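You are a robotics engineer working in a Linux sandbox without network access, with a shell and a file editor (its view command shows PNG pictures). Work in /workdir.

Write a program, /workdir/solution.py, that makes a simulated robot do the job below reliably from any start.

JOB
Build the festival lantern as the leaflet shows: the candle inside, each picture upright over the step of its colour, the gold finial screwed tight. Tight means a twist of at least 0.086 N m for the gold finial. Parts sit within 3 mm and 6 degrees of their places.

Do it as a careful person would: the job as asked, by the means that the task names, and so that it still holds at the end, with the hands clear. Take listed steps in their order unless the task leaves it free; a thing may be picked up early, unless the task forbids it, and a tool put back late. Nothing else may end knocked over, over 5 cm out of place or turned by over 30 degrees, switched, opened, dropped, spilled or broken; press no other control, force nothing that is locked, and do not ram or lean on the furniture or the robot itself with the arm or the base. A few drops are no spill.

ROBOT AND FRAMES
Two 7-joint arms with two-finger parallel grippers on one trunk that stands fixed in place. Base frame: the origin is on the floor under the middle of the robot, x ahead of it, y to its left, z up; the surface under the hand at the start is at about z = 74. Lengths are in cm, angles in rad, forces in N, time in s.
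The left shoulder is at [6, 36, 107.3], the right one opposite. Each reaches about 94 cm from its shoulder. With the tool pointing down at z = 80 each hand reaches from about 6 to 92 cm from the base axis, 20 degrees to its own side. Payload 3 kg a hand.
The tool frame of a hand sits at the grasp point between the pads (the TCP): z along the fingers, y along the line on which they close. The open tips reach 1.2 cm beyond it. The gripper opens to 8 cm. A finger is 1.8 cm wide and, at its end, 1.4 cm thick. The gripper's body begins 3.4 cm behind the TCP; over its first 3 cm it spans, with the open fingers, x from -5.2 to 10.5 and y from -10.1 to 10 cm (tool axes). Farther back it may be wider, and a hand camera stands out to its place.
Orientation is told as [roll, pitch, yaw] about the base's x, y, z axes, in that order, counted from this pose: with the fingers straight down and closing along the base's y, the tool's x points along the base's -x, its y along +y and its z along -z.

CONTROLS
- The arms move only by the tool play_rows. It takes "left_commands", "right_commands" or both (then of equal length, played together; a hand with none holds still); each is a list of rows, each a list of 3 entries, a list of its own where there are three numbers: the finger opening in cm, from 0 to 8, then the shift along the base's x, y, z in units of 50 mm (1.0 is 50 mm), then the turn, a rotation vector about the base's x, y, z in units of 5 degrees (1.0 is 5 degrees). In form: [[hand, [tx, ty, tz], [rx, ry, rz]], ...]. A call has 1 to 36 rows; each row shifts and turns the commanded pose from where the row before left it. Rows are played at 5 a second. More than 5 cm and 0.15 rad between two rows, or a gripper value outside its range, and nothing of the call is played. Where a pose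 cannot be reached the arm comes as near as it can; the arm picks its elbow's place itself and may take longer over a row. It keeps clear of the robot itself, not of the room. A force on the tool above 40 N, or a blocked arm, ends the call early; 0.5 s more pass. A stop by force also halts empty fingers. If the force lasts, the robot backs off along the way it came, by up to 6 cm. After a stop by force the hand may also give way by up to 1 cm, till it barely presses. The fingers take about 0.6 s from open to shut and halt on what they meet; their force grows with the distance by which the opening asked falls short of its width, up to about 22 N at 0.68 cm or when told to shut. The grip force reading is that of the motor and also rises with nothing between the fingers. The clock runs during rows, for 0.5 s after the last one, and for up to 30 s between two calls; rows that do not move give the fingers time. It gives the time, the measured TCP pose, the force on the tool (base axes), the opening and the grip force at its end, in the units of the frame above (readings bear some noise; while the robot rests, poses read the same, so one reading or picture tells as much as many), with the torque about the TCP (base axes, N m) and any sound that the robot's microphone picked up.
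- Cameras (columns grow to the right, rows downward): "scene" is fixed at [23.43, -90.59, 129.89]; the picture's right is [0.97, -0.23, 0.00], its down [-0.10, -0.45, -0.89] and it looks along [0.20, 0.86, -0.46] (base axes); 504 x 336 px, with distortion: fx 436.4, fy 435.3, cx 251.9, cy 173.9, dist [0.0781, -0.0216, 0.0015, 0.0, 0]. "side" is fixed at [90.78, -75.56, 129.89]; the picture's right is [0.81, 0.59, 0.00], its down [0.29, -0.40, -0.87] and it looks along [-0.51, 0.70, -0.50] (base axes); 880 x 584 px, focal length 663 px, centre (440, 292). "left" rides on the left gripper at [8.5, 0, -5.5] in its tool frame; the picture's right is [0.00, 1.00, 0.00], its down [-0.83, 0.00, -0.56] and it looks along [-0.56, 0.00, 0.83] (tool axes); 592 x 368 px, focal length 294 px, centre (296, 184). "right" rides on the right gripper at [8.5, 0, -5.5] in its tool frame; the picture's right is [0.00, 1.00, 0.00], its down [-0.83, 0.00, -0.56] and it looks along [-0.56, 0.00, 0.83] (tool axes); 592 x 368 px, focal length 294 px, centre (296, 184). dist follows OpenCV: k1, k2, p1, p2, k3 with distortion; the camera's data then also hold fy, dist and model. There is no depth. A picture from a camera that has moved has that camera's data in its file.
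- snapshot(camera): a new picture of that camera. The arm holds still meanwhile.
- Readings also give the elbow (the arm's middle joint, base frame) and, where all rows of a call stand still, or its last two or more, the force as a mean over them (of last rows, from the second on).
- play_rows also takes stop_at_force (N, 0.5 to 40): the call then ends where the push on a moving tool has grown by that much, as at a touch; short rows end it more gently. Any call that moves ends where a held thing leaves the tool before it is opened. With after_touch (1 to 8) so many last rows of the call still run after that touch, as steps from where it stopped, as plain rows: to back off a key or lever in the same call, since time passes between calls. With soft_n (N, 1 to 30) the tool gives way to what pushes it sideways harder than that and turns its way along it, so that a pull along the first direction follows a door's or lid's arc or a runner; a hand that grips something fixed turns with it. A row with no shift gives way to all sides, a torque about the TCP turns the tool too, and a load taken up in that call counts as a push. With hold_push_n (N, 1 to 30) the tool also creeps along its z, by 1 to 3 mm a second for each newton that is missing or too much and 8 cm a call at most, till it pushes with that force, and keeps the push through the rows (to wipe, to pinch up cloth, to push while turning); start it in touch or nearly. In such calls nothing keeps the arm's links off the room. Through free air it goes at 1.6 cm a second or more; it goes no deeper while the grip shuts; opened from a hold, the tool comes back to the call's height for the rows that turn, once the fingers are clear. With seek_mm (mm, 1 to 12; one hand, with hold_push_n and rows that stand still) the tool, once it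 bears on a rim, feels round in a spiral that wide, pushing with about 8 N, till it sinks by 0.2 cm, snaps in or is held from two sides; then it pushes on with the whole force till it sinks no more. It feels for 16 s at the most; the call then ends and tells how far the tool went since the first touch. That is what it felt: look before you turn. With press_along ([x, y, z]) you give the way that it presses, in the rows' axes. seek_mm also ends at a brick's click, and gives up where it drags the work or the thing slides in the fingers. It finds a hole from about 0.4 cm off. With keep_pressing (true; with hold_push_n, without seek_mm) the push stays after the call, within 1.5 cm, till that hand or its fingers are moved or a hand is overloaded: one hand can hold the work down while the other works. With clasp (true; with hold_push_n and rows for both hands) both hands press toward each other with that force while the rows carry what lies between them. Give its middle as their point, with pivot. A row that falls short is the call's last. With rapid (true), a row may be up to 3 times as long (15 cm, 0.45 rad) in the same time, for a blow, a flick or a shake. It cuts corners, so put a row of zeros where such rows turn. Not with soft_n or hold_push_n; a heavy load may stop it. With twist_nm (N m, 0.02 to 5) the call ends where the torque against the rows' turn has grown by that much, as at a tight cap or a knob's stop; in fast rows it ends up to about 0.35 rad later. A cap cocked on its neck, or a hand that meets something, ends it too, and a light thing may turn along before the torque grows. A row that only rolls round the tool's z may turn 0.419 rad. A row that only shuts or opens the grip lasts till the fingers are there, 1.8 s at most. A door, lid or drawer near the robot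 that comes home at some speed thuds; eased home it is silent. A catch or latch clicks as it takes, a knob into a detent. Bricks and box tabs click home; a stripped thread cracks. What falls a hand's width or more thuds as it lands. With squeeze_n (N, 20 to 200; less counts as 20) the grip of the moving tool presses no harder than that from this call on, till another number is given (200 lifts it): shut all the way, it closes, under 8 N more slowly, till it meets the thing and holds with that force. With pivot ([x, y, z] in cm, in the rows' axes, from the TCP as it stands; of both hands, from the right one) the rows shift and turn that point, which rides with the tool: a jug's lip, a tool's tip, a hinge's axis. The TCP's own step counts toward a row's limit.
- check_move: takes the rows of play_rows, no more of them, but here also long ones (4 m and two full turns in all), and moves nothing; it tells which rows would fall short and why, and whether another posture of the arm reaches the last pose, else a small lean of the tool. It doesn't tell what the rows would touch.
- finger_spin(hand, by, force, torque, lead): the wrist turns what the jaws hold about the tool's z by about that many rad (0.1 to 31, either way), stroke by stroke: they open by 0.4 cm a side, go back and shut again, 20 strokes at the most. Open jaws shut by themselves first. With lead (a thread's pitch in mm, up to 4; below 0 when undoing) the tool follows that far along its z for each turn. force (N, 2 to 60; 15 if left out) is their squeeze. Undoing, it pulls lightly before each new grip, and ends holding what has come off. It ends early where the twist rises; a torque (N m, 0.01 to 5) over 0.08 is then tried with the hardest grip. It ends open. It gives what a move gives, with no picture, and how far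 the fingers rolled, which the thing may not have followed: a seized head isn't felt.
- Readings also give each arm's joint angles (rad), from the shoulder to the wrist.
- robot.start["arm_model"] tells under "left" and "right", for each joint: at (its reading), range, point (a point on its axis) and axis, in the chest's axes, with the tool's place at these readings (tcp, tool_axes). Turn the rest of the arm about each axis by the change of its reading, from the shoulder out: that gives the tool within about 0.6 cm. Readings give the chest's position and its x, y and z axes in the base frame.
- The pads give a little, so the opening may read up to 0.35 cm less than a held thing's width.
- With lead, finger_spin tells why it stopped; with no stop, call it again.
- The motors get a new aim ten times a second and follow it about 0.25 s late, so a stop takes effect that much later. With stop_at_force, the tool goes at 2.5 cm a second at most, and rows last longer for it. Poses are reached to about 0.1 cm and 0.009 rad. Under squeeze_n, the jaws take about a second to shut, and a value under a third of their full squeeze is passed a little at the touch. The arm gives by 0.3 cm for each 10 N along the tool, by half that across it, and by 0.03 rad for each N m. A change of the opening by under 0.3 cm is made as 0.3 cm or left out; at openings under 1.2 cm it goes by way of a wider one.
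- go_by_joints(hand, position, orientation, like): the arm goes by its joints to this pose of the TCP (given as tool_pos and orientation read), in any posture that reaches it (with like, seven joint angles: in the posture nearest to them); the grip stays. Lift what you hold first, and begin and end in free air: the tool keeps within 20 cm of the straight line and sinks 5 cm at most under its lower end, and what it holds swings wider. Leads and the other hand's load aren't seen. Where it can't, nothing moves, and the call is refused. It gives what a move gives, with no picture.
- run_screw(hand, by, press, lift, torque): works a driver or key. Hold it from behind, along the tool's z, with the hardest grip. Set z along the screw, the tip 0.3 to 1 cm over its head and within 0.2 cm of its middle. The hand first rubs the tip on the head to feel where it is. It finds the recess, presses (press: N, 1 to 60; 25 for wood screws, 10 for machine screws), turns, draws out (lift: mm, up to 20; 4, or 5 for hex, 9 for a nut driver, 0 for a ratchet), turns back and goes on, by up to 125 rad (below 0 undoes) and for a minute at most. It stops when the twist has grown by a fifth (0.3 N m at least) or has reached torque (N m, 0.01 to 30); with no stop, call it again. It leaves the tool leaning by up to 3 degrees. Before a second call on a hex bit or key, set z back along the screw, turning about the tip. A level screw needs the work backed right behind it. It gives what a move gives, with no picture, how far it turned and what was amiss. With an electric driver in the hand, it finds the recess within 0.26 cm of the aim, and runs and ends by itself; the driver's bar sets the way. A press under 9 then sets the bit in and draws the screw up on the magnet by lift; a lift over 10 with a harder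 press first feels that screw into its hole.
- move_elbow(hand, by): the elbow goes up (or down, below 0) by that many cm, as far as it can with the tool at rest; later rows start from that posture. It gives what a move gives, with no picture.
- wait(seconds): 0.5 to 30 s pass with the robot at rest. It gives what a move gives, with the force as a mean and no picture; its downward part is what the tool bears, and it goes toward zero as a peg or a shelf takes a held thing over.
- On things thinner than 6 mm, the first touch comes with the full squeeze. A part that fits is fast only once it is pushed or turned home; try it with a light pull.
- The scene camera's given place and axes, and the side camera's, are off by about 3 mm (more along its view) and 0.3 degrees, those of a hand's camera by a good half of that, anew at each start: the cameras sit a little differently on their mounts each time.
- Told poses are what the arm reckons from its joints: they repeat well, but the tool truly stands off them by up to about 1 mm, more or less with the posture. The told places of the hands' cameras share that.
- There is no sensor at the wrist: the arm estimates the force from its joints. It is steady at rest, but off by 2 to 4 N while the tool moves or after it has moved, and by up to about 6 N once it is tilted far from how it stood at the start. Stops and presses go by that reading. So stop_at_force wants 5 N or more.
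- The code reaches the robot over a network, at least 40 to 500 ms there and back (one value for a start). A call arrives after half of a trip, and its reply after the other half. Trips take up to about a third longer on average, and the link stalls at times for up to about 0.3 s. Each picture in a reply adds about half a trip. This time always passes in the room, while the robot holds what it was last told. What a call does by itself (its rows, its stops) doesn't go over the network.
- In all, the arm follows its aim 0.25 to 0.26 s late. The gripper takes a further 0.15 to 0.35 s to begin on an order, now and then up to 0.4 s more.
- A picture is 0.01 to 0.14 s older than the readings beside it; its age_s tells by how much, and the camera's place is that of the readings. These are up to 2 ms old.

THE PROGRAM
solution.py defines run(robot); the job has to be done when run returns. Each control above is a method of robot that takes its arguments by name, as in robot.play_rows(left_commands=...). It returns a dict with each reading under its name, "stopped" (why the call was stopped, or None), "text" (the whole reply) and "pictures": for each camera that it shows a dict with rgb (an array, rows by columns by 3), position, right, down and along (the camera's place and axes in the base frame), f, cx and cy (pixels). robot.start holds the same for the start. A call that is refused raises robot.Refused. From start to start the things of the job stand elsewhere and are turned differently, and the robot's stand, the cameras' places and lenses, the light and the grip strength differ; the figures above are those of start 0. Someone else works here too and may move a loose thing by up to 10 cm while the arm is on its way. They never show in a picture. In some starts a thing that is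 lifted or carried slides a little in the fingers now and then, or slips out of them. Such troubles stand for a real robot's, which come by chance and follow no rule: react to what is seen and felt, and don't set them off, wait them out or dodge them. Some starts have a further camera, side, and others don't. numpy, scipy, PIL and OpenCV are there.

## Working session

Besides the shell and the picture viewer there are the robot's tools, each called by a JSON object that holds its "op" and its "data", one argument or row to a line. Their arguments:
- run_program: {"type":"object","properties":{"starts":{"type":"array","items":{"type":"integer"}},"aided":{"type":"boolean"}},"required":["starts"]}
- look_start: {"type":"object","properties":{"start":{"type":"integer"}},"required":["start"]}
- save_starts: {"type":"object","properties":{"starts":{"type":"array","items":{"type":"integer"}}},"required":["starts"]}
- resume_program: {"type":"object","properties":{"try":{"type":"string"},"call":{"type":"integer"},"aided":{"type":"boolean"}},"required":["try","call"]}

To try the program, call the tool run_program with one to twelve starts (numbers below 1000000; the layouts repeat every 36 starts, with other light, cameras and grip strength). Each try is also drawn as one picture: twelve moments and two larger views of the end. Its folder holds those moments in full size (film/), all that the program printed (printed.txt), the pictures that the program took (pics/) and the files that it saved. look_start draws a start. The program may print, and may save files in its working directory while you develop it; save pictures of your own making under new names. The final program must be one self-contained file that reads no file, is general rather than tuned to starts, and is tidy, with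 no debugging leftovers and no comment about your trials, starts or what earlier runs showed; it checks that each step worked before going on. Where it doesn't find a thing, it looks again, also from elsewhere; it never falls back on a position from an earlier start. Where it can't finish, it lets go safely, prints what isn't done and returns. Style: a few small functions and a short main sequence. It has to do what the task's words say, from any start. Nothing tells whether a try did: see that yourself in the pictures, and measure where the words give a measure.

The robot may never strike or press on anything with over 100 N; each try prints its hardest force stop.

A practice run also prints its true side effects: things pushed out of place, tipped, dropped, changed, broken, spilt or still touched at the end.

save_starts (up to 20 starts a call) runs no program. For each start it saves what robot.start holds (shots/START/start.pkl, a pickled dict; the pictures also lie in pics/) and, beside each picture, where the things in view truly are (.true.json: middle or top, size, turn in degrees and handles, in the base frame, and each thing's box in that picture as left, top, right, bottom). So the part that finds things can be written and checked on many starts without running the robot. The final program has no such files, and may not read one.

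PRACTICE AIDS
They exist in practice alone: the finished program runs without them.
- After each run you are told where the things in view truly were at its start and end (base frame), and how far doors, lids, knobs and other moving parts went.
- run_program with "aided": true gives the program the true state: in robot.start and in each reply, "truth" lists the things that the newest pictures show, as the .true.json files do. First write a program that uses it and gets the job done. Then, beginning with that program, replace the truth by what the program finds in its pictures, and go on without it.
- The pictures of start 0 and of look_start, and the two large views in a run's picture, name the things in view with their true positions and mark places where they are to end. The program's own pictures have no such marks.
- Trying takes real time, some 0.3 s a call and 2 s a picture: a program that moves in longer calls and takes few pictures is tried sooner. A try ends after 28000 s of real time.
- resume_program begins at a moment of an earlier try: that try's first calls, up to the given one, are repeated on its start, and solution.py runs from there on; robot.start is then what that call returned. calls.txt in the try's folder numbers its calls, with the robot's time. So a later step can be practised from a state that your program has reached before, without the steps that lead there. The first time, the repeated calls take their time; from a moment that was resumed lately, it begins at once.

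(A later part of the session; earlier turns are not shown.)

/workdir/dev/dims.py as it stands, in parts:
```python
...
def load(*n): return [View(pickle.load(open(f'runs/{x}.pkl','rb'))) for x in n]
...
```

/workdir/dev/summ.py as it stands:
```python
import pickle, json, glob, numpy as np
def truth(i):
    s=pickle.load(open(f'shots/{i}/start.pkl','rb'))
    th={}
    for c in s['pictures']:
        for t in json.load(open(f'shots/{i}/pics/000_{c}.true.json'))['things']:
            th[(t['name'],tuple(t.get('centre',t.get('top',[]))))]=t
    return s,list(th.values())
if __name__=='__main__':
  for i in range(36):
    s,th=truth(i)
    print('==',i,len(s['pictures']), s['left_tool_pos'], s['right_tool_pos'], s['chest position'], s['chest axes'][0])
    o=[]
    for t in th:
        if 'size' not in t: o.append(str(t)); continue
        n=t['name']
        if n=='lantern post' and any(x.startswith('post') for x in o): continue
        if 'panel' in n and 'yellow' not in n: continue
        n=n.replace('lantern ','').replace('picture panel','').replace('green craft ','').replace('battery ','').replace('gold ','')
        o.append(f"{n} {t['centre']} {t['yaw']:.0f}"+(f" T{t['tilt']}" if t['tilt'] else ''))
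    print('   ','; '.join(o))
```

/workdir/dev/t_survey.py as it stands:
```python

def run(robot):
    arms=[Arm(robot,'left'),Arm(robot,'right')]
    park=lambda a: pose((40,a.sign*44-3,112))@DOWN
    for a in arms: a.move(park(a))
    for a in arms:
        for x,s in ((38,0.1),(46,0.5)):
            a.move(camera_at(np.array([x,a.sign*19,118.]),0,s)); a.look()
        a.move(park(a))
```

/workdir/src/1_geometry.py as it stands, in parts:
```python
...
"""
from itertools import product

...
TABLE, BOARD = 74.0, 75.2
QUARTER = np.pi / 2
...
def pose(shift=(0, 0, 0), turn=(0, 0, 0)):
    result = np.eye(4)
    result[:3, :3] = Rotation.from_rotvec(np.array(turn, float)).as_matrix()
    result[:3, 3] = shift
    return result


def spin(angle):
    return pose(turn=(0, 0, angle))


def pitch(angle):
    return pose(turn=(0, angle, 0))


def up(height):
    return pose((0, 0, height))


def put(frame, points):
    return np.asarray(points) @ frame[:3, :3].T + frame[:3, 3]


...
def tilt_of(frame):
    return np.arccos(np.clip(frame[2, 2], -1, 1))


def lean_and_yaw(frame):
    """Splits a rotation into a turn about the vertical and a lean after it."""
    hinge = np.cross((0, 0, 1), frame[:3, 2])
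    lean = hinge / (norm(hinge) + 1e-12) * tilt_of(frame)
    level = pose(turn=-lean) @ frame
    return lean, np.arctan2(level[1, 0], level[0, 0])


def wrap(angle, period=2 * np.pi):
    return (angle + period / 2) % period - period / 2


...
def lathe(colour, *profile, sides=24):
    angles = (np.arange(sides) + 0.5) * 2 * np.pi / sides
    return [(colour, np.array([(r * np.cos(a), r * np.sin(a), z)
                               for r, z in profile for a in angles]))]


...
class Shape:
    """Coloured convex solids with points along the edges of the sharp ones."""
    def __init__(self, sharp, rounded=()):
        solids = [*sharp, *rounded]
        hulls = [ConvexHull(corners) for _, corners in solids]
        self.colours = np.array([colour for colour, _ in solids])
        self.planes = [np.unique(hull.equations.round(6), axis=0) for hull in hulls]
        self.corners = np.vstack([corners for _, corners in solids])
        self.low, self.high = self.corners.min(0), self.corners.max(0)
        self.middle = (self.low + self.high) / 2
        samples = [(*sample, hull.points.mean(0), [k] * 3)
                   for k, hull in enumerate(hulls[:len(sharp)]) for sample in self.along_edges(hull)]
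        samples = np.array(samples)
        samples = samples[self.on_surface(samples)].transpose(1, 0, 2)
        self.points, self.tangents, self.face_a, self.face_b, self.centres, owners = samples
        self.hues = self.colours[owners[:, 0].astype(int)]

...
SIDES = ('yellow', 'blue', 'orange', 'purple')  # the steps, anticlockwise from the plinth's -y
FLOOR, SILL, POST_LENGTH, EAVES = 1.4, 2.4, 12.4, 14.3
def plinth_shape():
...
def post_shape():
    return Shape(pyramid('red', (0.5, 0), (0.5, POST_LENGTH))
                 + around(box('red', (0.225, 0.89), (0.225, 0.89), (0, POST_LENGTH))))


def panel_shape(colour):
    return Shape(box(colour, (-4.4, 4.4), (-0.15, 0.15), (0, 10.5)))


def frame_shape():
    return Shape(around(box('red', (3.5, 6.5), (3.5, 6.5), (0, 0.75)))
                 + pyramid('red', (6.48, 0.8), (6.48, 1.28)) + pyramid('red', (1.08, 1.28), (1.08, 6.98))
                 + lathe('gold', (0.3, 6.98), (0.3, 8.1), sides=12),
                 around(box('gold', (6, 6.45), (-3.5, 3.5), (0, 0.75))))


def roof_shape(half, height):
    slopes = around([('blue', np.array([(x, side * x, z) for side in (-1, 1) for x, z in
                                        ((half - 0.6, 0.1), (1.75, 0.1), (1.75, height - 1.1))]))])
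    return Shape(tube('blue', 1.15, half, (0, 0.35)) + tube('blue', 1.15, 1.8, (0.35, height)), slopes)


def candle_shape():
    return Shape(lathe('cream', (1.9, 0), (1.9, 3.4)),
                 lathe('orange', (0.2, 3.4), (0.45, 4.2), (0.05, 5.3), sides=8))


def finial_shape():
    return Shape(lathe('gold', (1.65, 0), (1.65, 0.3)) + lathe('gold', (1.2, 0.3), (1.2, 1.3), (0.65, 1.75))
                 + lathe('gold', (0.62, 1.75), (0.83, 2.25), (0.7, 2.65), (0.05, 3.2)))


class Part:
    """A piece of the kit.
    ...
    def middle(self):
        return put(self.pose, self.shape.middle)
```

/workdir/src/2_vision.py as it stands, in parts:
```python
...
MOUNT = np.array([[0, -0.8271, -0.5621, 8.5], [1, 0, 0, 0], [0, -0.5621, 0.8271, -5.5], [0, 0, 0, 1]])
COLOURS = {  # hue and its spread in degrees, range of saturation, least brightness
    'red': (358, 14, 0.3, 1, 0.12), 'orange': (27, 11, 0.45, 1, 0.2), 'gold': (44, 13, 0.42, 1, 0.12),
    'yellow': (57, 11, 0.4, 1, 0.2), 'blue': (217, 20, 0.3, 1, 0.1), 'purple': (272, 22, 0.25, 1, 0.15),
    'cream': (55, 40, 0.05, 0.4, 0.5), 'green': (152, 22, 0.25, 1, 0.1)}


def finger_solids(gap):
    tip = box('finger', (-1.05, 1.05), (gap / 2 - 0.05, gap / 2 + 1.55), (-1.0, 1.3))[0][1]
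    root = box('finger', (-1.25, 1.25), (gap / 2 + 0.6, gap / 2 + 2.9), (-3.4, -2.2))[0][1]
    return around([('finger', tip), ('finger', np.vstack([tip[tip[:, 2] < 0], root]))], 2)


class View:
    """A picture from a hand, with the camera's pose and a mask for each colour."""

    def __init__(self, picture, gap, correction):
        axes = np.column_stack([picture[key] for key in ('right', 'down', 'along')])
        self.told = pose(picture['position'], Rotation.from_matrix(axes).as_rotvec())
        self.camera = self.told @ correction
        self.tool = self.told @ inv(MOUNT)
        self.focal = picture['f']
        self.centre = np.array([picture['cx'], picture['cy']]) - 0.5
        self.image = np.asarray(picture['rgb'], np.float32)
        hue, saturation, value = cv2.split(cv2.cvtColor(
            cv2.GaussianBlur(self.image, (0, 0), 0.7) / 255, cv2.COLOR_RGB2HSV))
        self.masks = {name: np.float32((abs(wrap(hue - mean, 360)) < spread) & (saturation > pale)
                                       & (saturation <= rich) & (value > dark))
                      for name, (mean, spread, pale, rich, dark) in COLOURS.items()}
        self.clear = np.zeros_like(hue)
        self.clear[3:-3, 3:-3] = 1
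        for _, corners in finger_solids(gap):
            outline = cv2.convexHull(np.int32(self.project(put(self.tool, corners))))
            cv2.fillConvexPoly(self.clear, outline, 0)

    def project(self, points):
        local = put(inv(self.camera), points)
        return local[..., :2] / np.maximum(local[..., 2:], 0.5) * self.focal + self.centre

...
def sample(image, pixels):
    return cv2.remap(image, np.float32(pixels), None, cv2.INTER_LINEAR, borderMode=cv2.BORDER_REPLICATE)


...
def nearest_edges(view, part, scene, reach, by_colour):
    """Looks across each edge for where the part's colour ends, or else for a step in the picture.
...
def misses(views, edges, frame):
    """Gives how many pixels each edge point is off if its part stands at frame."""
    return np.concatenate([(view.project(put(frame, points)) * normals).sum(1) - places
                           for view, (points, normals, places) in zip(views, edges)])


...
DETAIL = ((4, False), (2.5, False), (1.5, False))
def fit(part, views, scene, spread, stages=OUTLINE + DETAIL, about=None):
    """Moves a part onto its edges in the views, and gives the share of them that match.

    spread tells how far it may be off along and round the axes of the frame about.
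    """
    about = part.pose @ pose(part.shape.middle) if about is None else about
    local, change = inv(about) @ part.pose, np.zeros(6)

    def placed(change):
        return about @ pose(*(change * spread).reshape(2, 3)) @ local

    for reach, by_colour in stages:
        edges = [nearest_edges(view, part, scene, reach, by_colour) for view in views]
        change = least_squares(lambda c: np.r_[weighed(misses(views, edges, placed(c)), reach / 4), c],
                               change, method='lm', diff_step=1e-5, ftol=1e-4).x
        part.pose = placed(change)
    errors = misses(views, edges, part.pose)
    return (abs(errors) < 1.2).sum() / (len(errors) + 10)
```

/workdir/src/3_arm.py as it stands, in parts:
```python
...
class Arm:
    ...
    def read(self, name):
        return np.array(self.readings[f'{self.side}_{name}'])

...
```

View /workdir/dev/a.png

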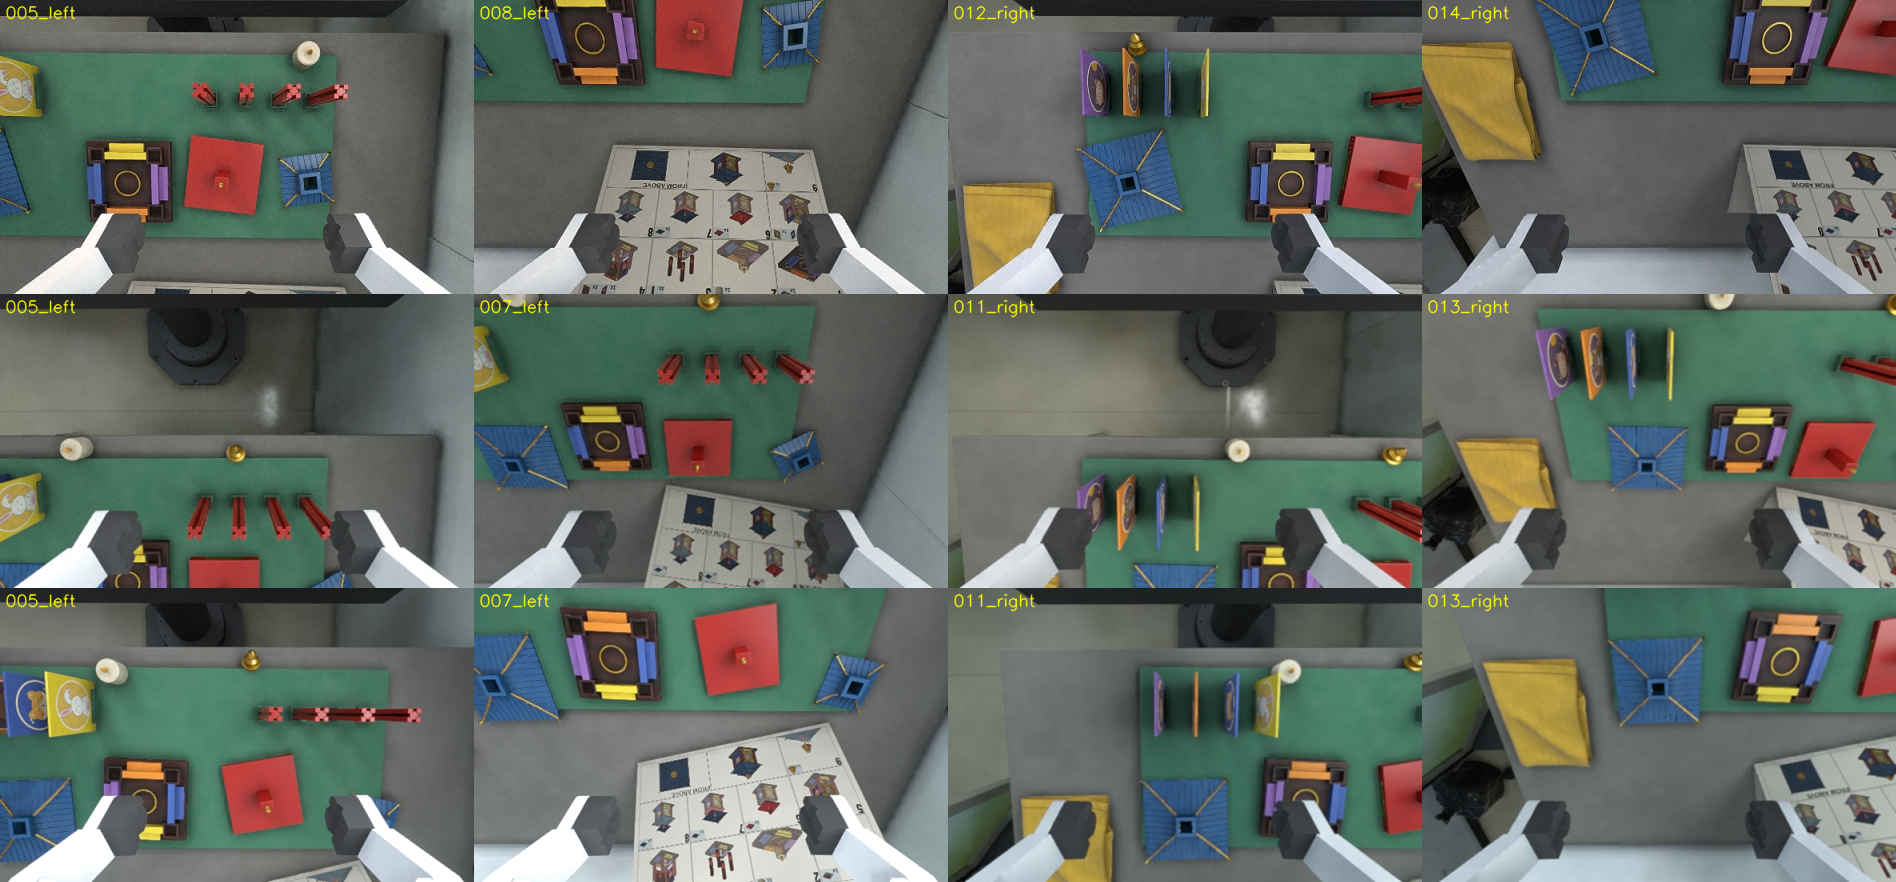

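```bash
cd /workdir; python - <<'E'
import re
s=open('src/2_vision.py').read()
s=s.replace("    return (abs(errors) < 1.2).sum() / (len(errors) + 10)\n","    return (abs(errors) < 0.7 * reach).sum() / (len(errors) + 10)\n")
s+='''

def probes(shape, count=40):
    """Gives points just inside a shape and points beside it, their hues, and +1 or -1 for which."""
    random = np.random.default_rng(0)
    index = random.choice(np.flatnonzero(np.isin(shape.hues, list(COLOURS))), count)
    inside = shape.points[index] + np.clip(0.5 * (shape.centres - shape.points)[index], -0.4, 0.4)
    ways = random.normal(size=(count, 2))
    beside = np.c_[ways / abs(ways / (shape.high[:2] + 0.9)).max(1, keepdims=True), inside[:, 2]]
    return np.stack([inside, beside], 1).reshape(-1, 3), shape.hues[index].repeat(2), np.tile([1, -1], count)


def colour_match(views, places, points, hues, signs):
    """Tells for each place how well the probes' colours show if the probes are shifted there."""
    total, seen = 0, 1 + len(points) / 4
    for view in views:
        pixels = view.project(places[:, None] + points)
        clear = sample(view.clear, pixels)
        seen = seen + clear.sum(1) / 2
        for hue in set(hues):
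            k = hues == hue
            total = total + (sample(view.masks[hue], pixels[:, k]) * clear[:, k]) @ signs[k]
    return total / seen


def likely_poses(part, views, stances, places, count):
    """Gives the few distinct poses at which the part's colours show best."""
    points, hues, signs = probes(part.shape)
    ranked = []
    for stance in stances:
        turned = put(stance, points)
        rough = colour_match(views, places, turned[:12], hues[:12], signs[:12])
        short_list = places[np.argsort(-rough)[:400]]
        scores = colour_match(views, short_list, turned, hues, signs)
        ranked += [(scores[k], pose(short_list[k]) @ stance) for k in np.argsort(-scores)[:30]]
    poses = []
    for _, frame in sorted(ranked, key=lambda entry: -entry[0]):
        if len(poses) < count and all(norm((frame - other)[:3]) > 1.2 for other in poses):
            poses.append(frame)
    return poses


def stances_of(part, lying=False):
    """Gives the ways in which a loose part may stand, or lie, over the origin."""
    if lying:
        fallen = pitch(QUARTER + (0.37 if part.name == 'finial' else 0)) @ pose(-part.shape.middle)
        rest = up(-put(fallen, part.shape.corners)[:, 2].min()) @ fallen
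        return [up(floor) @ spin(a) @ rest for floor in (BOARD, TABLE) for a in np.arange(24) * np.pi / 12]
    if part.turns == Part.ROUND:
        return [up(BOARD), up(TABLE)]
    return [up(BOARD) @ spin(a) for a in np.arange(24 // part.turns) * np.pi / 12]


def search(part, views, scene, stances):
    """Finds a part anywhere on the table, and tells whether it did."""
    size = part.shape.high[:2].min()
    step = 1.0 if size > 2 else 0.5
    places = np.mgrid[16:88:step, -52:54:step, :1].reshape(3, -1).T
    for other in scene:
        if other is not part and not part.seated:
            room = 0.8 * (size + other.shape.high[:2].min())
            places = places[norm((places - other.middle())[:, :2], axis=1) > room]
    results = []
    for part.pose in likely_poses(part, views, stances, places, 4):
        wobble = 0.3 if part.turns == Part.ROUND else 0.1 if part.name == 'small roof' else 0.01
        spread = np.array([1, 1, 0.1 + 2 * wobble, wobble, wobble, 0.2])
        outline = fit(part, views, scene, spread, ((8, True), (5, True), (4, True), (3, True)))
        results.append((outline, part.pose))
    part.score, part.pose = max(results, key=lambda result: result[0])
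    part.results = results
    if part.score < 0.55:
        part.pose = None
    return part.pose is not None
'''
open('src/2_vision.py','w').write(s)
s=open('src/1_geometry.py').read()
s+='''

def make_kit():
    """Gives the plinth and the other parts in the leaflet's order."""
    plinth = Part('plinth', plinth_shape(), 1)
    candle = Part('candle', candle_shape(), Part.ROUND, 3.8, 2.8, 0.5, up(FLOOR))
    posts = [Part('post', post_shape(), 4, 1.8, POST_LENGTH - 0.7, 1.0, spin(k * QUARTER) @ pose((5, -5, FLOOR)))
             for k in range(4)]
    panels = [Part(f'{colour} panel', panel_shape(colour), 2, 0.3, 9.8, 11.4, spin(k * QUARTER) @ pose((0, -5, SILL)))
              for k, colour in enumerate(SIDES)]
    frame = Part('top frame', frame_shape(), 4, 2.2, 6.2, 0.8, up(FLOOR + POST_LENGTH - 0.8))
    large = Part('large roof', roof_shape(7.8, 3.0), 4, 3.6, 3.4, 6.9, up(EAVES))
    small = Part('small roof', roof_shape(4.6, 2.8), 4, 3.6, 3.1, 3.9, up(EAVES + 3.0))
    finial = Part('finial', finial_shape(), Part.ROUND, 2.4, 1.75, 1.1, up(EAVES + 5.8))
    for k, panel in enumerate(panels):
        panel.rests_on = [posts[k - 1], posts[k]]
    frame.rests_on = posts
    large.rests_on = small.rests_on = finial.rests_on = [frame]
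    yellow, blue, orange, purple = panels
    return plinth, [candle, *posts, purple, orange, blue, yellow, frame, large, small, finial]
'''
open('src/1_geometry.py','w').write(s)
E
cat > dev/off.py <<'E'
import sys,glob,json,time,pickle; sys.path[:0]=['.','dev']
from solution import *
import solution as S
from summ import truth
np.set_printoptions(precision=2,suppress=True,linewidth=170)
def pic(f):
    p=json.load(open(f[:-4]+'.json')); p['rgb']=cv2.imread(f)[:,:,::-1]; return p
def overlay(view,parts,scene,scale=2,creases=True):
    im=cv2.resize(np.uint8(view.image[:,:,::-1]*(0.6+0.4*view.clear[...,None])),None,fx=scale,fy=scale,interpolation=cv2.INTER_CUBIC)
    for p in parts:
        e=nearest_edges(view,p,scene,2,not creases)
        if not len(e[0]): continue
        r=abs(misses([view],[e],p.pose)); uv=view.project(put(p.pose,e[0]))
        for (u,v),x in zip((uv+.5)*scale,r): cv2.circle(im,(int(u),int(v)),1,(0,255,0) if x<.8 else (255,0,255),-1)
    return im
def nearest_truth(p,th):
    key={'top frame':'frame'}.get(p.name,p.name).replace(' panel',' picture')
    c=[t for t in th if key in t['name']]
    return min(c,key=lambda t:norm(np.array(t['centre'])-p.middle())) if c else None
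E
cat > dev/t1.py <<'E'
from off import *
for d in sorted(glob.glob('runs/011_*')):
    n=int(d.split('start')[1])
    if len(sys.argv)>1 and str(n) not in sys.argv: continue
    t0=time.time()
    views=[View(pic(f),8,np.eye(4)) for f in sorted(glob.glob(d+'/pics/*.png')) if '000_' not in f]
    plinth,parts=make_kit(); scene=[]; th=truth(n%36)[1]; out=[]
    for p in sorted([plinth,*parts],key=lambda p:-np.prod(p.shape.high[:2])**.5*(p.shape.high[2]>10 and 3 or 1)):
        if search(p,views,scene,stances_of(p)) or search(p,views,scene,stances_of(p,True)):
            scene.append(p); t=nearest_truth(p,th)
            if t is None: out.append(f'{p.name[:5]} {p.score:.2f} {p.middle()}'); continue
            e=norm(p.middle()-t['centre']); ye=0 if p.turns==12 else np.degrees(wrap(lean_and_yaw(p.pose)[1]-np.radians(t['yaw']),2*np.pi/p.turns)); te=np.degrees(tilt_of(p.pose))-t['tilt']
            out.append(f"{p.name[:3]} {p.score:.2f}"+(f" !!{e:.1f} y{ye:.0f} t{te:.0f}" if e>.6 or abs(ye)>3 or abs(te)>7 else ''))
        else: out.append(f'{p.name} MISSING {p.score:.2f}')
    print(n,f'{time.time()-t0:.0f}s','; '.join(out))
    ims=[overlay(v,scene,scene,1.5,False) for v in views]
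    cv2.imwrite('dev/a.png',np.vstack([np.hstack(ims[:2]),np.hstack(ims[2:])]))
E
cat src/1_geometry.py src/2_vision.py src/3_arm.py dev/t_survey.py > solution.py; python dev/t1.py
```

```text
1 12s lar 0.88; pli 0.96; top 0.96; sma 0.79; pos 0.69 !!0.2 y-30 t1; pos 0.62 !!0.8 y1 t1; pos 0.77 !!8.7 y2 t1; pos 0.86 !!11.7 y7 t3; pur 0.82; ora 0.81; blu 0.87 !!16.2 y3 t1; yel 0.72; can 0.60 !!1.1 y0 t0; fin 0.84 !!0.9 y0 t28
11 12s lar 0.85; pli 0.81; top 0.93; sma 0.77; pos 0.77 !!1.3 y-6 t0; pos 0.81 !!1.5 y-4 t0; pos 0.86 !!1.5 y-5 t0; pos 0.86 !!1.4 y-3 t0; pur 0.59; ora 0.59; blu 0.79 !!16.5 y-87 t1; yel 0.80; can 0.87; fin 0.81
14 13s lar 0.85; pli 0.87; top 0.93; sma 0.77; pos 0.91; pos 0.77 !!1.0 y0 t0; pos 0.87; pos 0.79 !!0.2 y-5 t1; pur 0.81; ora 0.82; blu 0.91; yel 0.75; can 0.79 !!0.3 y0 t17; fin 0.82
19 13s lar 0.86; pli 0.83; top 0.94; sma 0.78; pos 0.77; pos 0.78 !!0.2 y-5 t1; pos 0.72 !!0.3 y-21 t1; pos 0.76 !!9.0 y15 t1; pur 0.81; ora 0.88; blu 0.90; yel 0.86; can 0.63; fin 0.76 !!0.4 y0 t7
2 12s lar 0.82; pli 0.81; top 0.91; sma 0.76; pos 0.74 !!1.0 y-38 t1; pos 0.73; pos 0.78 !!0.4 y-13 t1; pos 0.75 !!1.3 y-44 t1; pur 0.75; ora 0.82; blu 0.67; yel 0.75; can 0.89; fin 0.86 !!1.2 y0 t-12
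21 12s lar 0.88; pli 0.88; top 0.89; sma 0.78 !!1.0 y0 t1; pos 0.76 !!0.2 y27 t0; pos 0.72 !!0.1 y-18 t1; pos 0.78; pos 0.67 !!0.4 y-19 t1; pur 0.74; ora 0.82; blu 0.64; yel 0.76; can 0.76 !!0.6 y0 t10; fin 0.83 !!0.9 y0 t-3
31 12s lar 0.89; pli 0.96; top 0.98; sma 0.79; pos 0.62; pos 0.84 !!0.1 y8 t1; pos 0.81 !!7.9 y-7 t1; pos 0.63 !!0.2 y-7 t0; pur 0.81; ora 0.81; blu 0.79 !!10.0 y-78 t0; yel 0.74; can 0.81; fin 0.82 !!0.9 y0 t-3
33 13s lar 0.88; pli 0.87; top 0.90; sma 0.80; pos 0.56 !!1.1 y-22 t1; pos 0.60 !!0.4 y7 t1; pos 0.65 !!0.1 y22 t1; pos 0.62 !!11.3 y-6 t2; pur 0.72; ora 0.82; blu 0.91; yel 0.69; can 0.83 !!0.7 y0 t15; fin 0.76
34 17s lar 0.88; pli 0.88; top 0.97; sma 0.82; pos 0.78; pos 0.90 !!0.2 y4 t1; pos 0.82 !!0.4 y-5 t1; pos 0.81 !!0.6 y2 t0; pur 0.83; ora 0.81; blu 0.63 !!5.8 y-6 t90; yel 0.82; candl 0.83 [ 37.18 -16.69  77.57]; fin 0.87 !!0.8 y0 t22
35 12s lar 0.74; pli 0.84; top 0.96; sma 0.83; pos 0.86; pos 0.80; pos 0.75; pos 0.74 !!0.8 y-1 t1; pur 0.80; ora 0.88; blu 0.87 !!12.6 y-73 t1; yel 0.86; can 0.78; fin 0.85 !!0.1 y0 t10
6 12s lar 0.91; pli 0.86; top 0.91; sma 0.79; pos 0.81 !!0.2 y14 t1; pos 0.83 !!12.1 y0 t2; pos 0.86 !!0.1 y5 t1; pos 0.66 !!0.3 y-33 t2; pur 0.79; ora 0.71; blu 0.69 !!14.0 y18 t0; yel 0.80; can 0.79; fin 0.68 !!2.4 y0 t-89
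8 12s lar 0.71; pli 0.84; top 0.85; sma 0.59; pos 0.75 !!0.4 y17 t1; pos 0.66 !!0.2 y-17 t1; pos 0.68; pos 0.70 !!0.2 y-23 t0; pur 0.77; ora 0.84; blu 0.78; yel 0.77; can 0.87 !!0.7 y0 t2; fin 0.86 !!0.5 y0 t11
```

```bash
cd /workdir; cat > dev/t2.py <<'E'
from off import *
col=dict(red=(0,0,255),orange=(0,128,255),gold=(0,190,190),yellow=(0,255,255),blue=(255,0,0),purple=(255,0,200),cream=(255,255,255),green=(0,90,0))
ims=[]
for f in sys.argv[1:]:
    v=View(pic(f),8,np.eye(4)); m=np.zeros(v.image.shape,np.uint8)
    for k in ('green','cream','red','blue','purple','yellow','orange','gold'): m[v.masks[k]>0]=col[k]
    ims.append(np.hstack([np.uint8(v.image[:,:,::-1]),np.uint8(m*(0.4+.6*v.clear[...,None]))]))
cv2.imwrite('dev/a.png',cv2.resize(np.vstack(ims),None,fx=1.5,fy=1.5,interpolation=cv2.INTER_NEAREST))
E
python dev/t2.py $(ls runs/011_start2/pics/*left.png | tail -1) $(ls runs/011_start1/pics/*right.png | sed -n 2p)  $(ls runs/011_start33/pics/*left.png | sed -n 2p)
```

```text
(no output)
```

View /workdir/dev/a.png

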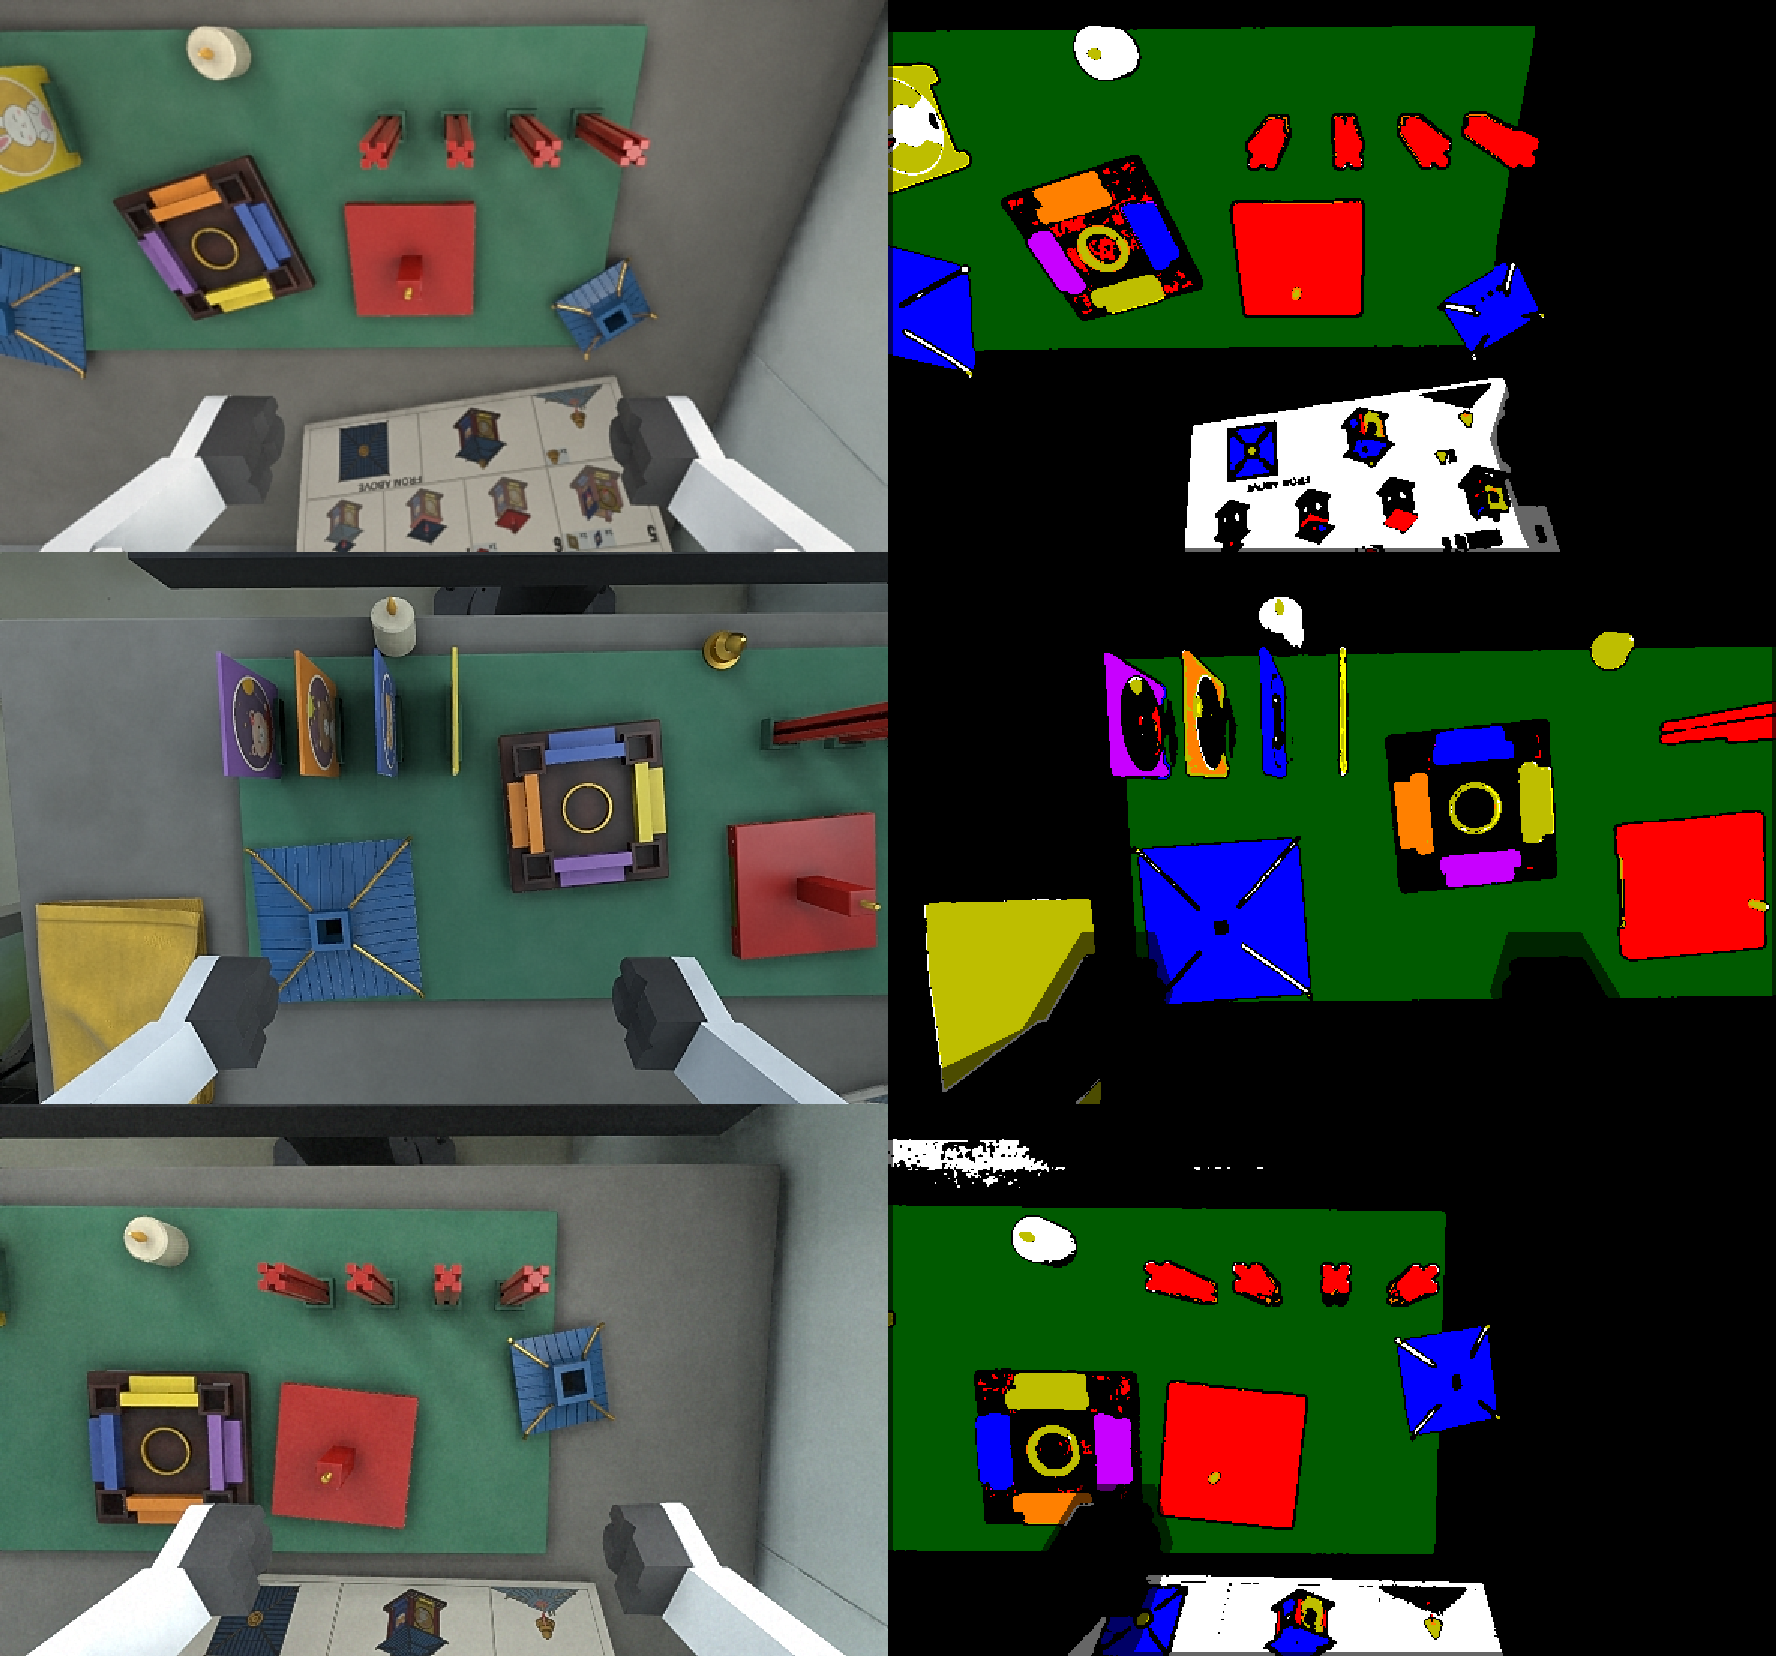

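```bash
cd /workdir; cat > dev/t3.py <<'E'
from off import *
acc={}
for d in sorted(glob.glob('runs/011_*')):
    n=int(d.split('start')[1]); th=truth(n%36)[1]
    for f in sorted(glob.glob(d+'/pics/*.png')):
        if '000_' in f: continue
        v=View(pic(f),8,np.eye(4)); hsv=cv2.cvtColor(cv2.GaussianBlur(v.image,(0,0),.7)/255,cv2.COLOR_RGB2HSV)
        eye=v.camera[:3,3]
        def add(k,P):
            uv=v.project(np.array(P,float))[None]; ok=sample(v.clear,uv)[0]>.99
            if ok.any(): acc.setdefault(k,[]).extend(cv2.remap(hsv,np.float32(uv),None,cv2.INTER_NEAREST)[0][ok])
        for t in th:
            if 'size' not in t: continue
            c=np.array(t['centre']); T=pose([*c[:2],75.2])@spin(np.radians(t['yaw'])); to=(eye-c)*(1,1,0); far=norm(to); to/=far
            if 'candle' in t['name'] and not t['tilt']:
                z=c[2]-2.65
                add('candle top',[[*(c+1.2*to)[:2],z+3.4]]); add('flame',[[*c[:2],z+4.3]])
                if far>14: add('candle side',[[*(c+1.9*to)[:2],z+h] for h in (1,1.7,2.4)])
            if 'plinth' in t['name']:
                add('brown',put(T,[[3,3,1.4],[-3,3,1.4],[0,0,1.4],[3,-3,1.4]]))
                for k,s in enumerate(SIDES): add(s,put(T@spin(k*QUARTER),[[0,-5,2.4]]))
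                add('green',[c+[-11,0,-1.2]]); add('table',[[c[0]+19,c[1]-12,74]])
            if 'frame' in t['name']: add('frame',put(T,[[5,5,1.3],[-5,5,1.3],[5,-5,1.3],[-5,-5,1.3]]))
            if 'post' in t['name']: add('post top',[[*c[:2],87.6]]); add('post low',[[*c[:2],77.5]])
            if 'finial' in t['name']: add('finial',[c+o for o in ([0,0,0],[.6,0,-.8],[-.6,0,-.8],[0,.6,-.8],[0,-.6,-.8])])
            if 'roof' in t['name'] and not t['tilt']: add('roof',put(T,[[3,0,1.5],[0,3,1.5],[-3,0,1.5],[0,-3,1.5]]))
for k,a in acc.items():
    a=np.array(a)
    if k in('frame','post top','post low','brown'): a[:,0]=wrap(a[:,0],360)
    print(f'{k:12}',len(a),*[np.percentile(a[:,i],[2,15,50,85,98]) for i in range(3)])
E
python dev/t3.py
```

```text
brown        157 [-29.88   3.42   9.2   13.65  17.43] [0.04 0.13 0.23 0.3  0.36] [0.18 0.22 0.26 0.31 0.35]
yellow       32 [48.03 50.9  52.78 55.62 57.  ] [0.57 0.6  0.66 0.69 0.7 ] [0.74 0.81 0.89 0.94 0.99]
blue         41 [221.96 222.83 223.51 224.79 225.64] [0.42 0.48 0.54 0.56 0.57] [0.56 0.64 0.7  0.75 0.82]
orange       37 [26.62 28.94 29.96 30.94 31.6 ] [0.61 0.66 0.69 0.73 0.73] [0.74 0.78 0.89 0.96 0.99]
purple       39 [261.99 265.86 269.79 275.5  284.32] [0.34 0.35 0.37 0.39 0.41] [0.57 0.62 0.7  0.75 0.8 ]
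green        26 [142.71 147.36 151.82 155.2  159.22] [0.35 0.36 0.38 0.41 0.43] [0.39 0.43 0.48 0.51 0.55]
table        30 [ 34.78  47.63 151.81 164.25 192.6 ] [0.02 0.03 0.06 0.41 0.44] [0.35 0.38 0.42 0.47 0.53]
post top     62 [-2.12  0.01  1.45  2.55  3.19] [0.36 0.41 0.65 0.7  0.73] [0.64 0.69 0.78 0.87 0.92]
post low     92 [ 1.    4.01  7.01 10.99 15.  ] [0.48 0.57 0.68 0.83 0.96] [0.12 0.25 0.36 0.47 0.65]
frame        155 [-1.38  0.14  1.21  2.02  3.11] [0.41 0.57 0.66 0.69 0.72] [0.56 0.6  0.68 0.75 0.83]
finial       126 [39.36 41.61 43.89 48.39 56.71] [0.45 0.63 0.69 0.74 0.82] [0.27 0.4  0.55 0.71 0.95]
roof         141 [208.95 210.69 212.   213.   214.02] [0.35 0.55 0.6  0.65 0.7 ] [0.36 0.42 0.49 0.56 0.65]
candle top   22 [37.68 40.57 46.54 51.68 72.23] [0.1  0.12 0.16 0.19 0.22] [0.75 0.83 0.9  0.96 0.98]
flame        21 [35.37 36.53 39.06 40.08 41.64] [0.45 0.52 0.59 0.65 0.66] [0.58 0.69 0.74 0.82 0.89]
candle side  57 [ 41.11  43.17  55.94  72.38 100.01] [0.13 0.14 0.17 0.22 0.69] [0.34 0.43 0.54 0.62 0.69]
```

```bash
cd /workdir; python - <<'E'
s=open('src/2_vision.py').read()
a=s.index("COLOURS = {"); b=s.index("def finger_solids")
s=s[:a]+'''COLOURS = {  # hue and its spread in degrees, range of saturation, least brightness
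    'red': (3, 17, 0.37, 1, 0.08), 'orange': (28, 10, 0.45, 1, 0.2), 'gold': (45, 15, 0.42, 1, 0.12),
    'yellow': (56, 12, 0.4, 1, 0.2), 'blue': (217, 20, 0.3, 1, 0.1), 'purple': (272, 24, 0.25, 1, 0.12),
    'cream': (65, 42, 0.085, 0.4, 0.3), 'green': (152, 22, 0.25, 1, 0.1)}
BOARD_TINT = np.array([0.62, 1, 0.82])


def colour_masks(image):
    hue, saturation, value = cv2.split(cv2.cvtColor(cv2.GaussianBlur(image, (0, 0), 0.7) / 255, cv2.COLOR_RGB2HSV))
    return {name: np.float32((abs(wrap(hue - mean, 360)) < spread) & (saturation > pale)
                             & (saturation <= rich) & (value > dark))
            for name, (mean, spread, pale, rich, dark) in COLOURS.items()}


def without_cast(image):
    """Balances the colours on the green board, where enough of it shows."""
    board = image[colour_masks(image)['green'] > 0]
    if len(board) < 3000:
        return image
    return image * np.float32(np.clip(BOARD_TINT / np.median(board / board[:, 1:2], axis=0), 0.88, 1.12))


'''+s[b:]
a=s.index("        hue, saturation, value = cv2.split(cv2.cvtColor(\n"); b=s.index("        self.clear[3:-3")
s=s[:a]+'''        self.masks = colour_masks(without_cast(self.image))
        self.clear = np.zeros(self.image.shape[:2], np.float32)
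'''+s[b:]
s=s.replace('''        for _, corners in finger_solids(gap):
            outline = cv2.convexHull(np.int32(self.project(put(self.tool, corners))))
            cv2.fillConvexPoly(self.clear, outline, 0)
''','''        self.blank(self.clear, [put(self.tool, corners) for _, corners in finger_solids(gap)])

    def blank(self, mask, solids, margin=1):
        for corners in solids:
            outline = cv2.convexHull(np.int32(self.project(corners).round()))
            cv2.fillConvexPoly(mask, outline, 0)
            cv2.polylines(mask, [outline], True, 0, margin)
''')
a=s.index("def search(")
s=s[:a]+'''def spread_of(part, slack):
    """Gives how far a loose part may be off a guess that is good to about slack."""
    wobble = {'candle': 0.3, 'finial': 0.3, 'small roof': 0.1}.get(part.name, 0.004)
    if tilt_of(part.pose) > 0.1:
        wobble = max(wobble, 0.1)
    return np.array([slack, slack, 0.06 + 2 * wobble, wobble, wobble, 0.2])


def search(part, views, scene, stances):
    """Finds a part anywhere on the table, and tells whether it did."""
    step = 1.0 if part.shape.high[:2].min() > 2 else 0.5
    places = np.mgrid[16:88:step, -52:54:step, :1].reshape(3, -1).T
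    views = [view.without(other for other in scene if other is not part) for view in views]
    points, hues, signs = probes(part.shape)
    results = []
    for part.pose in likely_poses(part, views, stances, places, 5):
        outline = fit(part, views, scene, spread_of(part, 1), ((8, True), (5, True), (4, True), (3, True)))
        colours = colour_match(views, np.zeros((1, 3)), put(part.pose, points), hues, signs)[0]
        results.append((outline + colours, part.pose, outline, colours))
    part.score, part.pose, *_ = max(results, key=lambda result: result[0])
    part.results = results
    if part.score < 0.7:
        part.pose = None
    else:
        fit(part, views, scene, spread_of(part, 0.2), DETAIL[1:])
    return part.pose is not None
'''
s=s.replace('''    def project(self, points):''','''    def without(self, parts):
        """Gives the view with the colours of these parts rubbed out."""
        view = copy(self)
        view.masks = {hue: mask.copy() for hue, mask in self.masks.items()}
        for part in parts:
            for hue in set(part.shape.colours) & set(COLOURS):
                solids = [put(part.pose, corners) for colour, corners in part.shape.solids if colour == hue]
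                for mask in {'gold': ('gold', 'yellow'), 'yellow': ('gold', 'yellow')}.get(hue, [hue]):
                    view.blank(view.masks[mask], solids, 5)
        return view

    def project(self, points):''')
open('src/2_vision.py','w').write(s)
s=open('src/1_geometry.py').read()
s=s.replace("from itertools import product","from copy import copy\nfrom itertools import product").replace("        solids = [*sharp, *rounded]","        self.solids = solids = [*sharp, *rounded]")
s=s.replace("""    return Shape(lathe('cream', (1.9, 0), (1.9, 3.4)),
                 lathe('orange', (0.2, 3.4), (0.45, 4.2), (0.05, 5.3), sides=8))""","""    return Shape(lathe('cream', (1.9, 0), (1.9, 3.4))
                 + lathe('gold', (0.25, 3.6), (0.42, 4.1), (0.36, 4.7), (0.1, 5.25), sides=12))""")
open('src/1_geometry.py','w').write(s)
s=open('dev/t1.py').read()
s=s.replace('''out.append(f"{p.name[:3]} {p.score:.2f}"+''','''alt=[r[0] for r in p.results if norm(put(r[1],p.shape.middle)-p.middle())>3]
            out.append(f"{p.name[:3]} {p.score:.2f}"+(f'({max(alt):.2f})' if alt and p.name!='post' else '')+''')
open('dev/t1.py','w').write(s)
E
cat src/1_geometry.py src/2_vision.py src/3_arm.py dev/t_survey.py > solution.py; python dev/t1.py
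```

```text
1 14s lar 1.67(0.72); pli 1.75; top 1.84; sma 1.42; pos 1.41; pos 1.31; pos 1.36; pos 1.33 !!0.1 y12 t0; pur 1.19(0.59); ora 1.22(0.56); blu 1.24(0.53); yel 1.42(0.60); can 1.08(0.81) !!1.0 y0 t-1; fin 1.61(0.89)
11 13s lar 1.66; pli 1.58; top 1.73(0.65); sma 1.35(0.74); pos 1.49; pos 1.41; pos 1.27 !!0.8 y-0 t0; pos 1.02 !!1.1 y-2 t0; pur 0.80(0.30); ora 1.08; blu 1.07(0.47); yel 1.33(0.48); can 1.44(1.04); fin 1.39(1.12)
14 14s lar 1.53(0.73); pli 1.85; top 1.78(0.73); sma 1.44(0.75); pos 1.52 !!0.3 y-3 t0; pos 1.45 !!0.3 y-4 t0; pos 1.41; pos 1.18 !!0.2 y-4 t0; pur 1.13(0.58); ora 1.29(0.56); blu 1.30(0.50); yel 1.10(0.50); can 1.36(0.58); fin 1.57(0.75)
19 14s lar 1.50; pli 1.71; top 1.85(0.74); sma 1.37; pos 1.45; pos 1.44 !!0.2 y-9 t0; pos 1.40; pos 1.48; pur 1.31(0.64); ora 1.43(0.70); blu 1.38(0.42); yel 1.55; can 1.01(0.59); fin 1.62(0.90) !!0.7 y0 t6
2 14s lar 1.39(0.53); pli 1.64; top 1.66(0.72); sma 1.32; pos 1.42; pos 1.33 !!0.3 y-4 t0; pos 1.44; pos 1.38; pur 1.19(0.44); ora 1.29(0.50); blu 1.17(0.64); yel 1.38(0.63); can 1.71(0.33); fin 1.64 !!1.2 y0 t-10
21 14s lar 1.63; pli 1.66; top 1.64; sma 1.34 !!0.8 y0 t0; pos 1.25; pos 1.35 !!0.3 y6 t0; pos 1.24; pos 1.27 !!0.1 y-6 t0; pur 1.19(0.46); ora 1.29(0.51); blu 1.03(0.53); yel 1.36(0.64); can 1.33(0.52); fin 1.58 !!0.6 y0 t1
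31 13s lar 1.60(0.78); pli 1.92; top 1.86; sma 1.54; pos 1.45; pos 1.38 !!0.3 y5 t0; pos 1.26 !!0.4 y9 t0; pos 1.11; pur 1.19(0.53); ora 1.24(0.51); blu 1.02(0.49); yel 1.19(0.65); can 1.50(0.64); fin 1.34(0.72)
33 14s lar 1.59(0.66); pli 1.81; top 1.85; sma 1.44; pos 1.14 !!0.4 y-10 t0; pos 1.32 !!0.3 y11 t0; pos 1.17; pos 1.01 !!0.3 y-10 t0; pur 1.11(0.50); ora 1.25(0.51); blu 1.26(0.48); yel 1.14(0.55); can 1.63(0.62); fin 1.39(0.99) !!0.8 y0 t0
34 14s lar 1.62(0.93); pli 1.69; top 1.83; sma 1.50; pos 1.49; pos 1.43 !!0.2 y-3 t0; pos 1.37; pos 1.32; pur 1.14(0.54); ora 1.37(0.55); blu 1.29(0.44); yel 1.34(0.78); candl 1.38 [ 37.19 -16.68  77.4 ]; fin 1.65(0.68) !!0.5 y0 t16
35 13s lar 1.29(0.67); pli 1.80; top 1.86; sma 1.48 !!0.6 y-0 t1; pos 1.50; pos 1.44 !!0.2 y-3 t0; pos 1.32; pos 1.23 !!0.0 y4 t1; pur 1.20(0.53); ora 1.32(0.48); blu 0.98(0.36); yel 1.49(0.62); can 1.65(0.17); fin 1.64(0.50) !!0.2 y0 t11
6 13s lar 1.68(0.82); pli 1.82; top 1.73; sma 1.39; pos 1.31; pos 1.37; pos 1.34 !!0.1 y7 t0; pos 1.20 !!0.3 y23 t1; pur 1.19(0.52); ora 1.07(0.27); blu 1.14; yel 1.31(0.57); can 1.65(0.51); fin 1.39(0.81) !!2.7 y0 t-83
8 14s lar 1.33(0.61); pli 1.54; top 1.59; sma 1.29; pos 1.41 !!0.2 y3 t0; pos 1.32; pos 1.15 !!0.2 y-11 t0; pos 1.29; pur 1.22(0.51); ora 1.35(0.55); blu 1.19(0.68); yel 1.41(0.57); can 1.75; fin 1.70 !!0.4 y0 t11
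```

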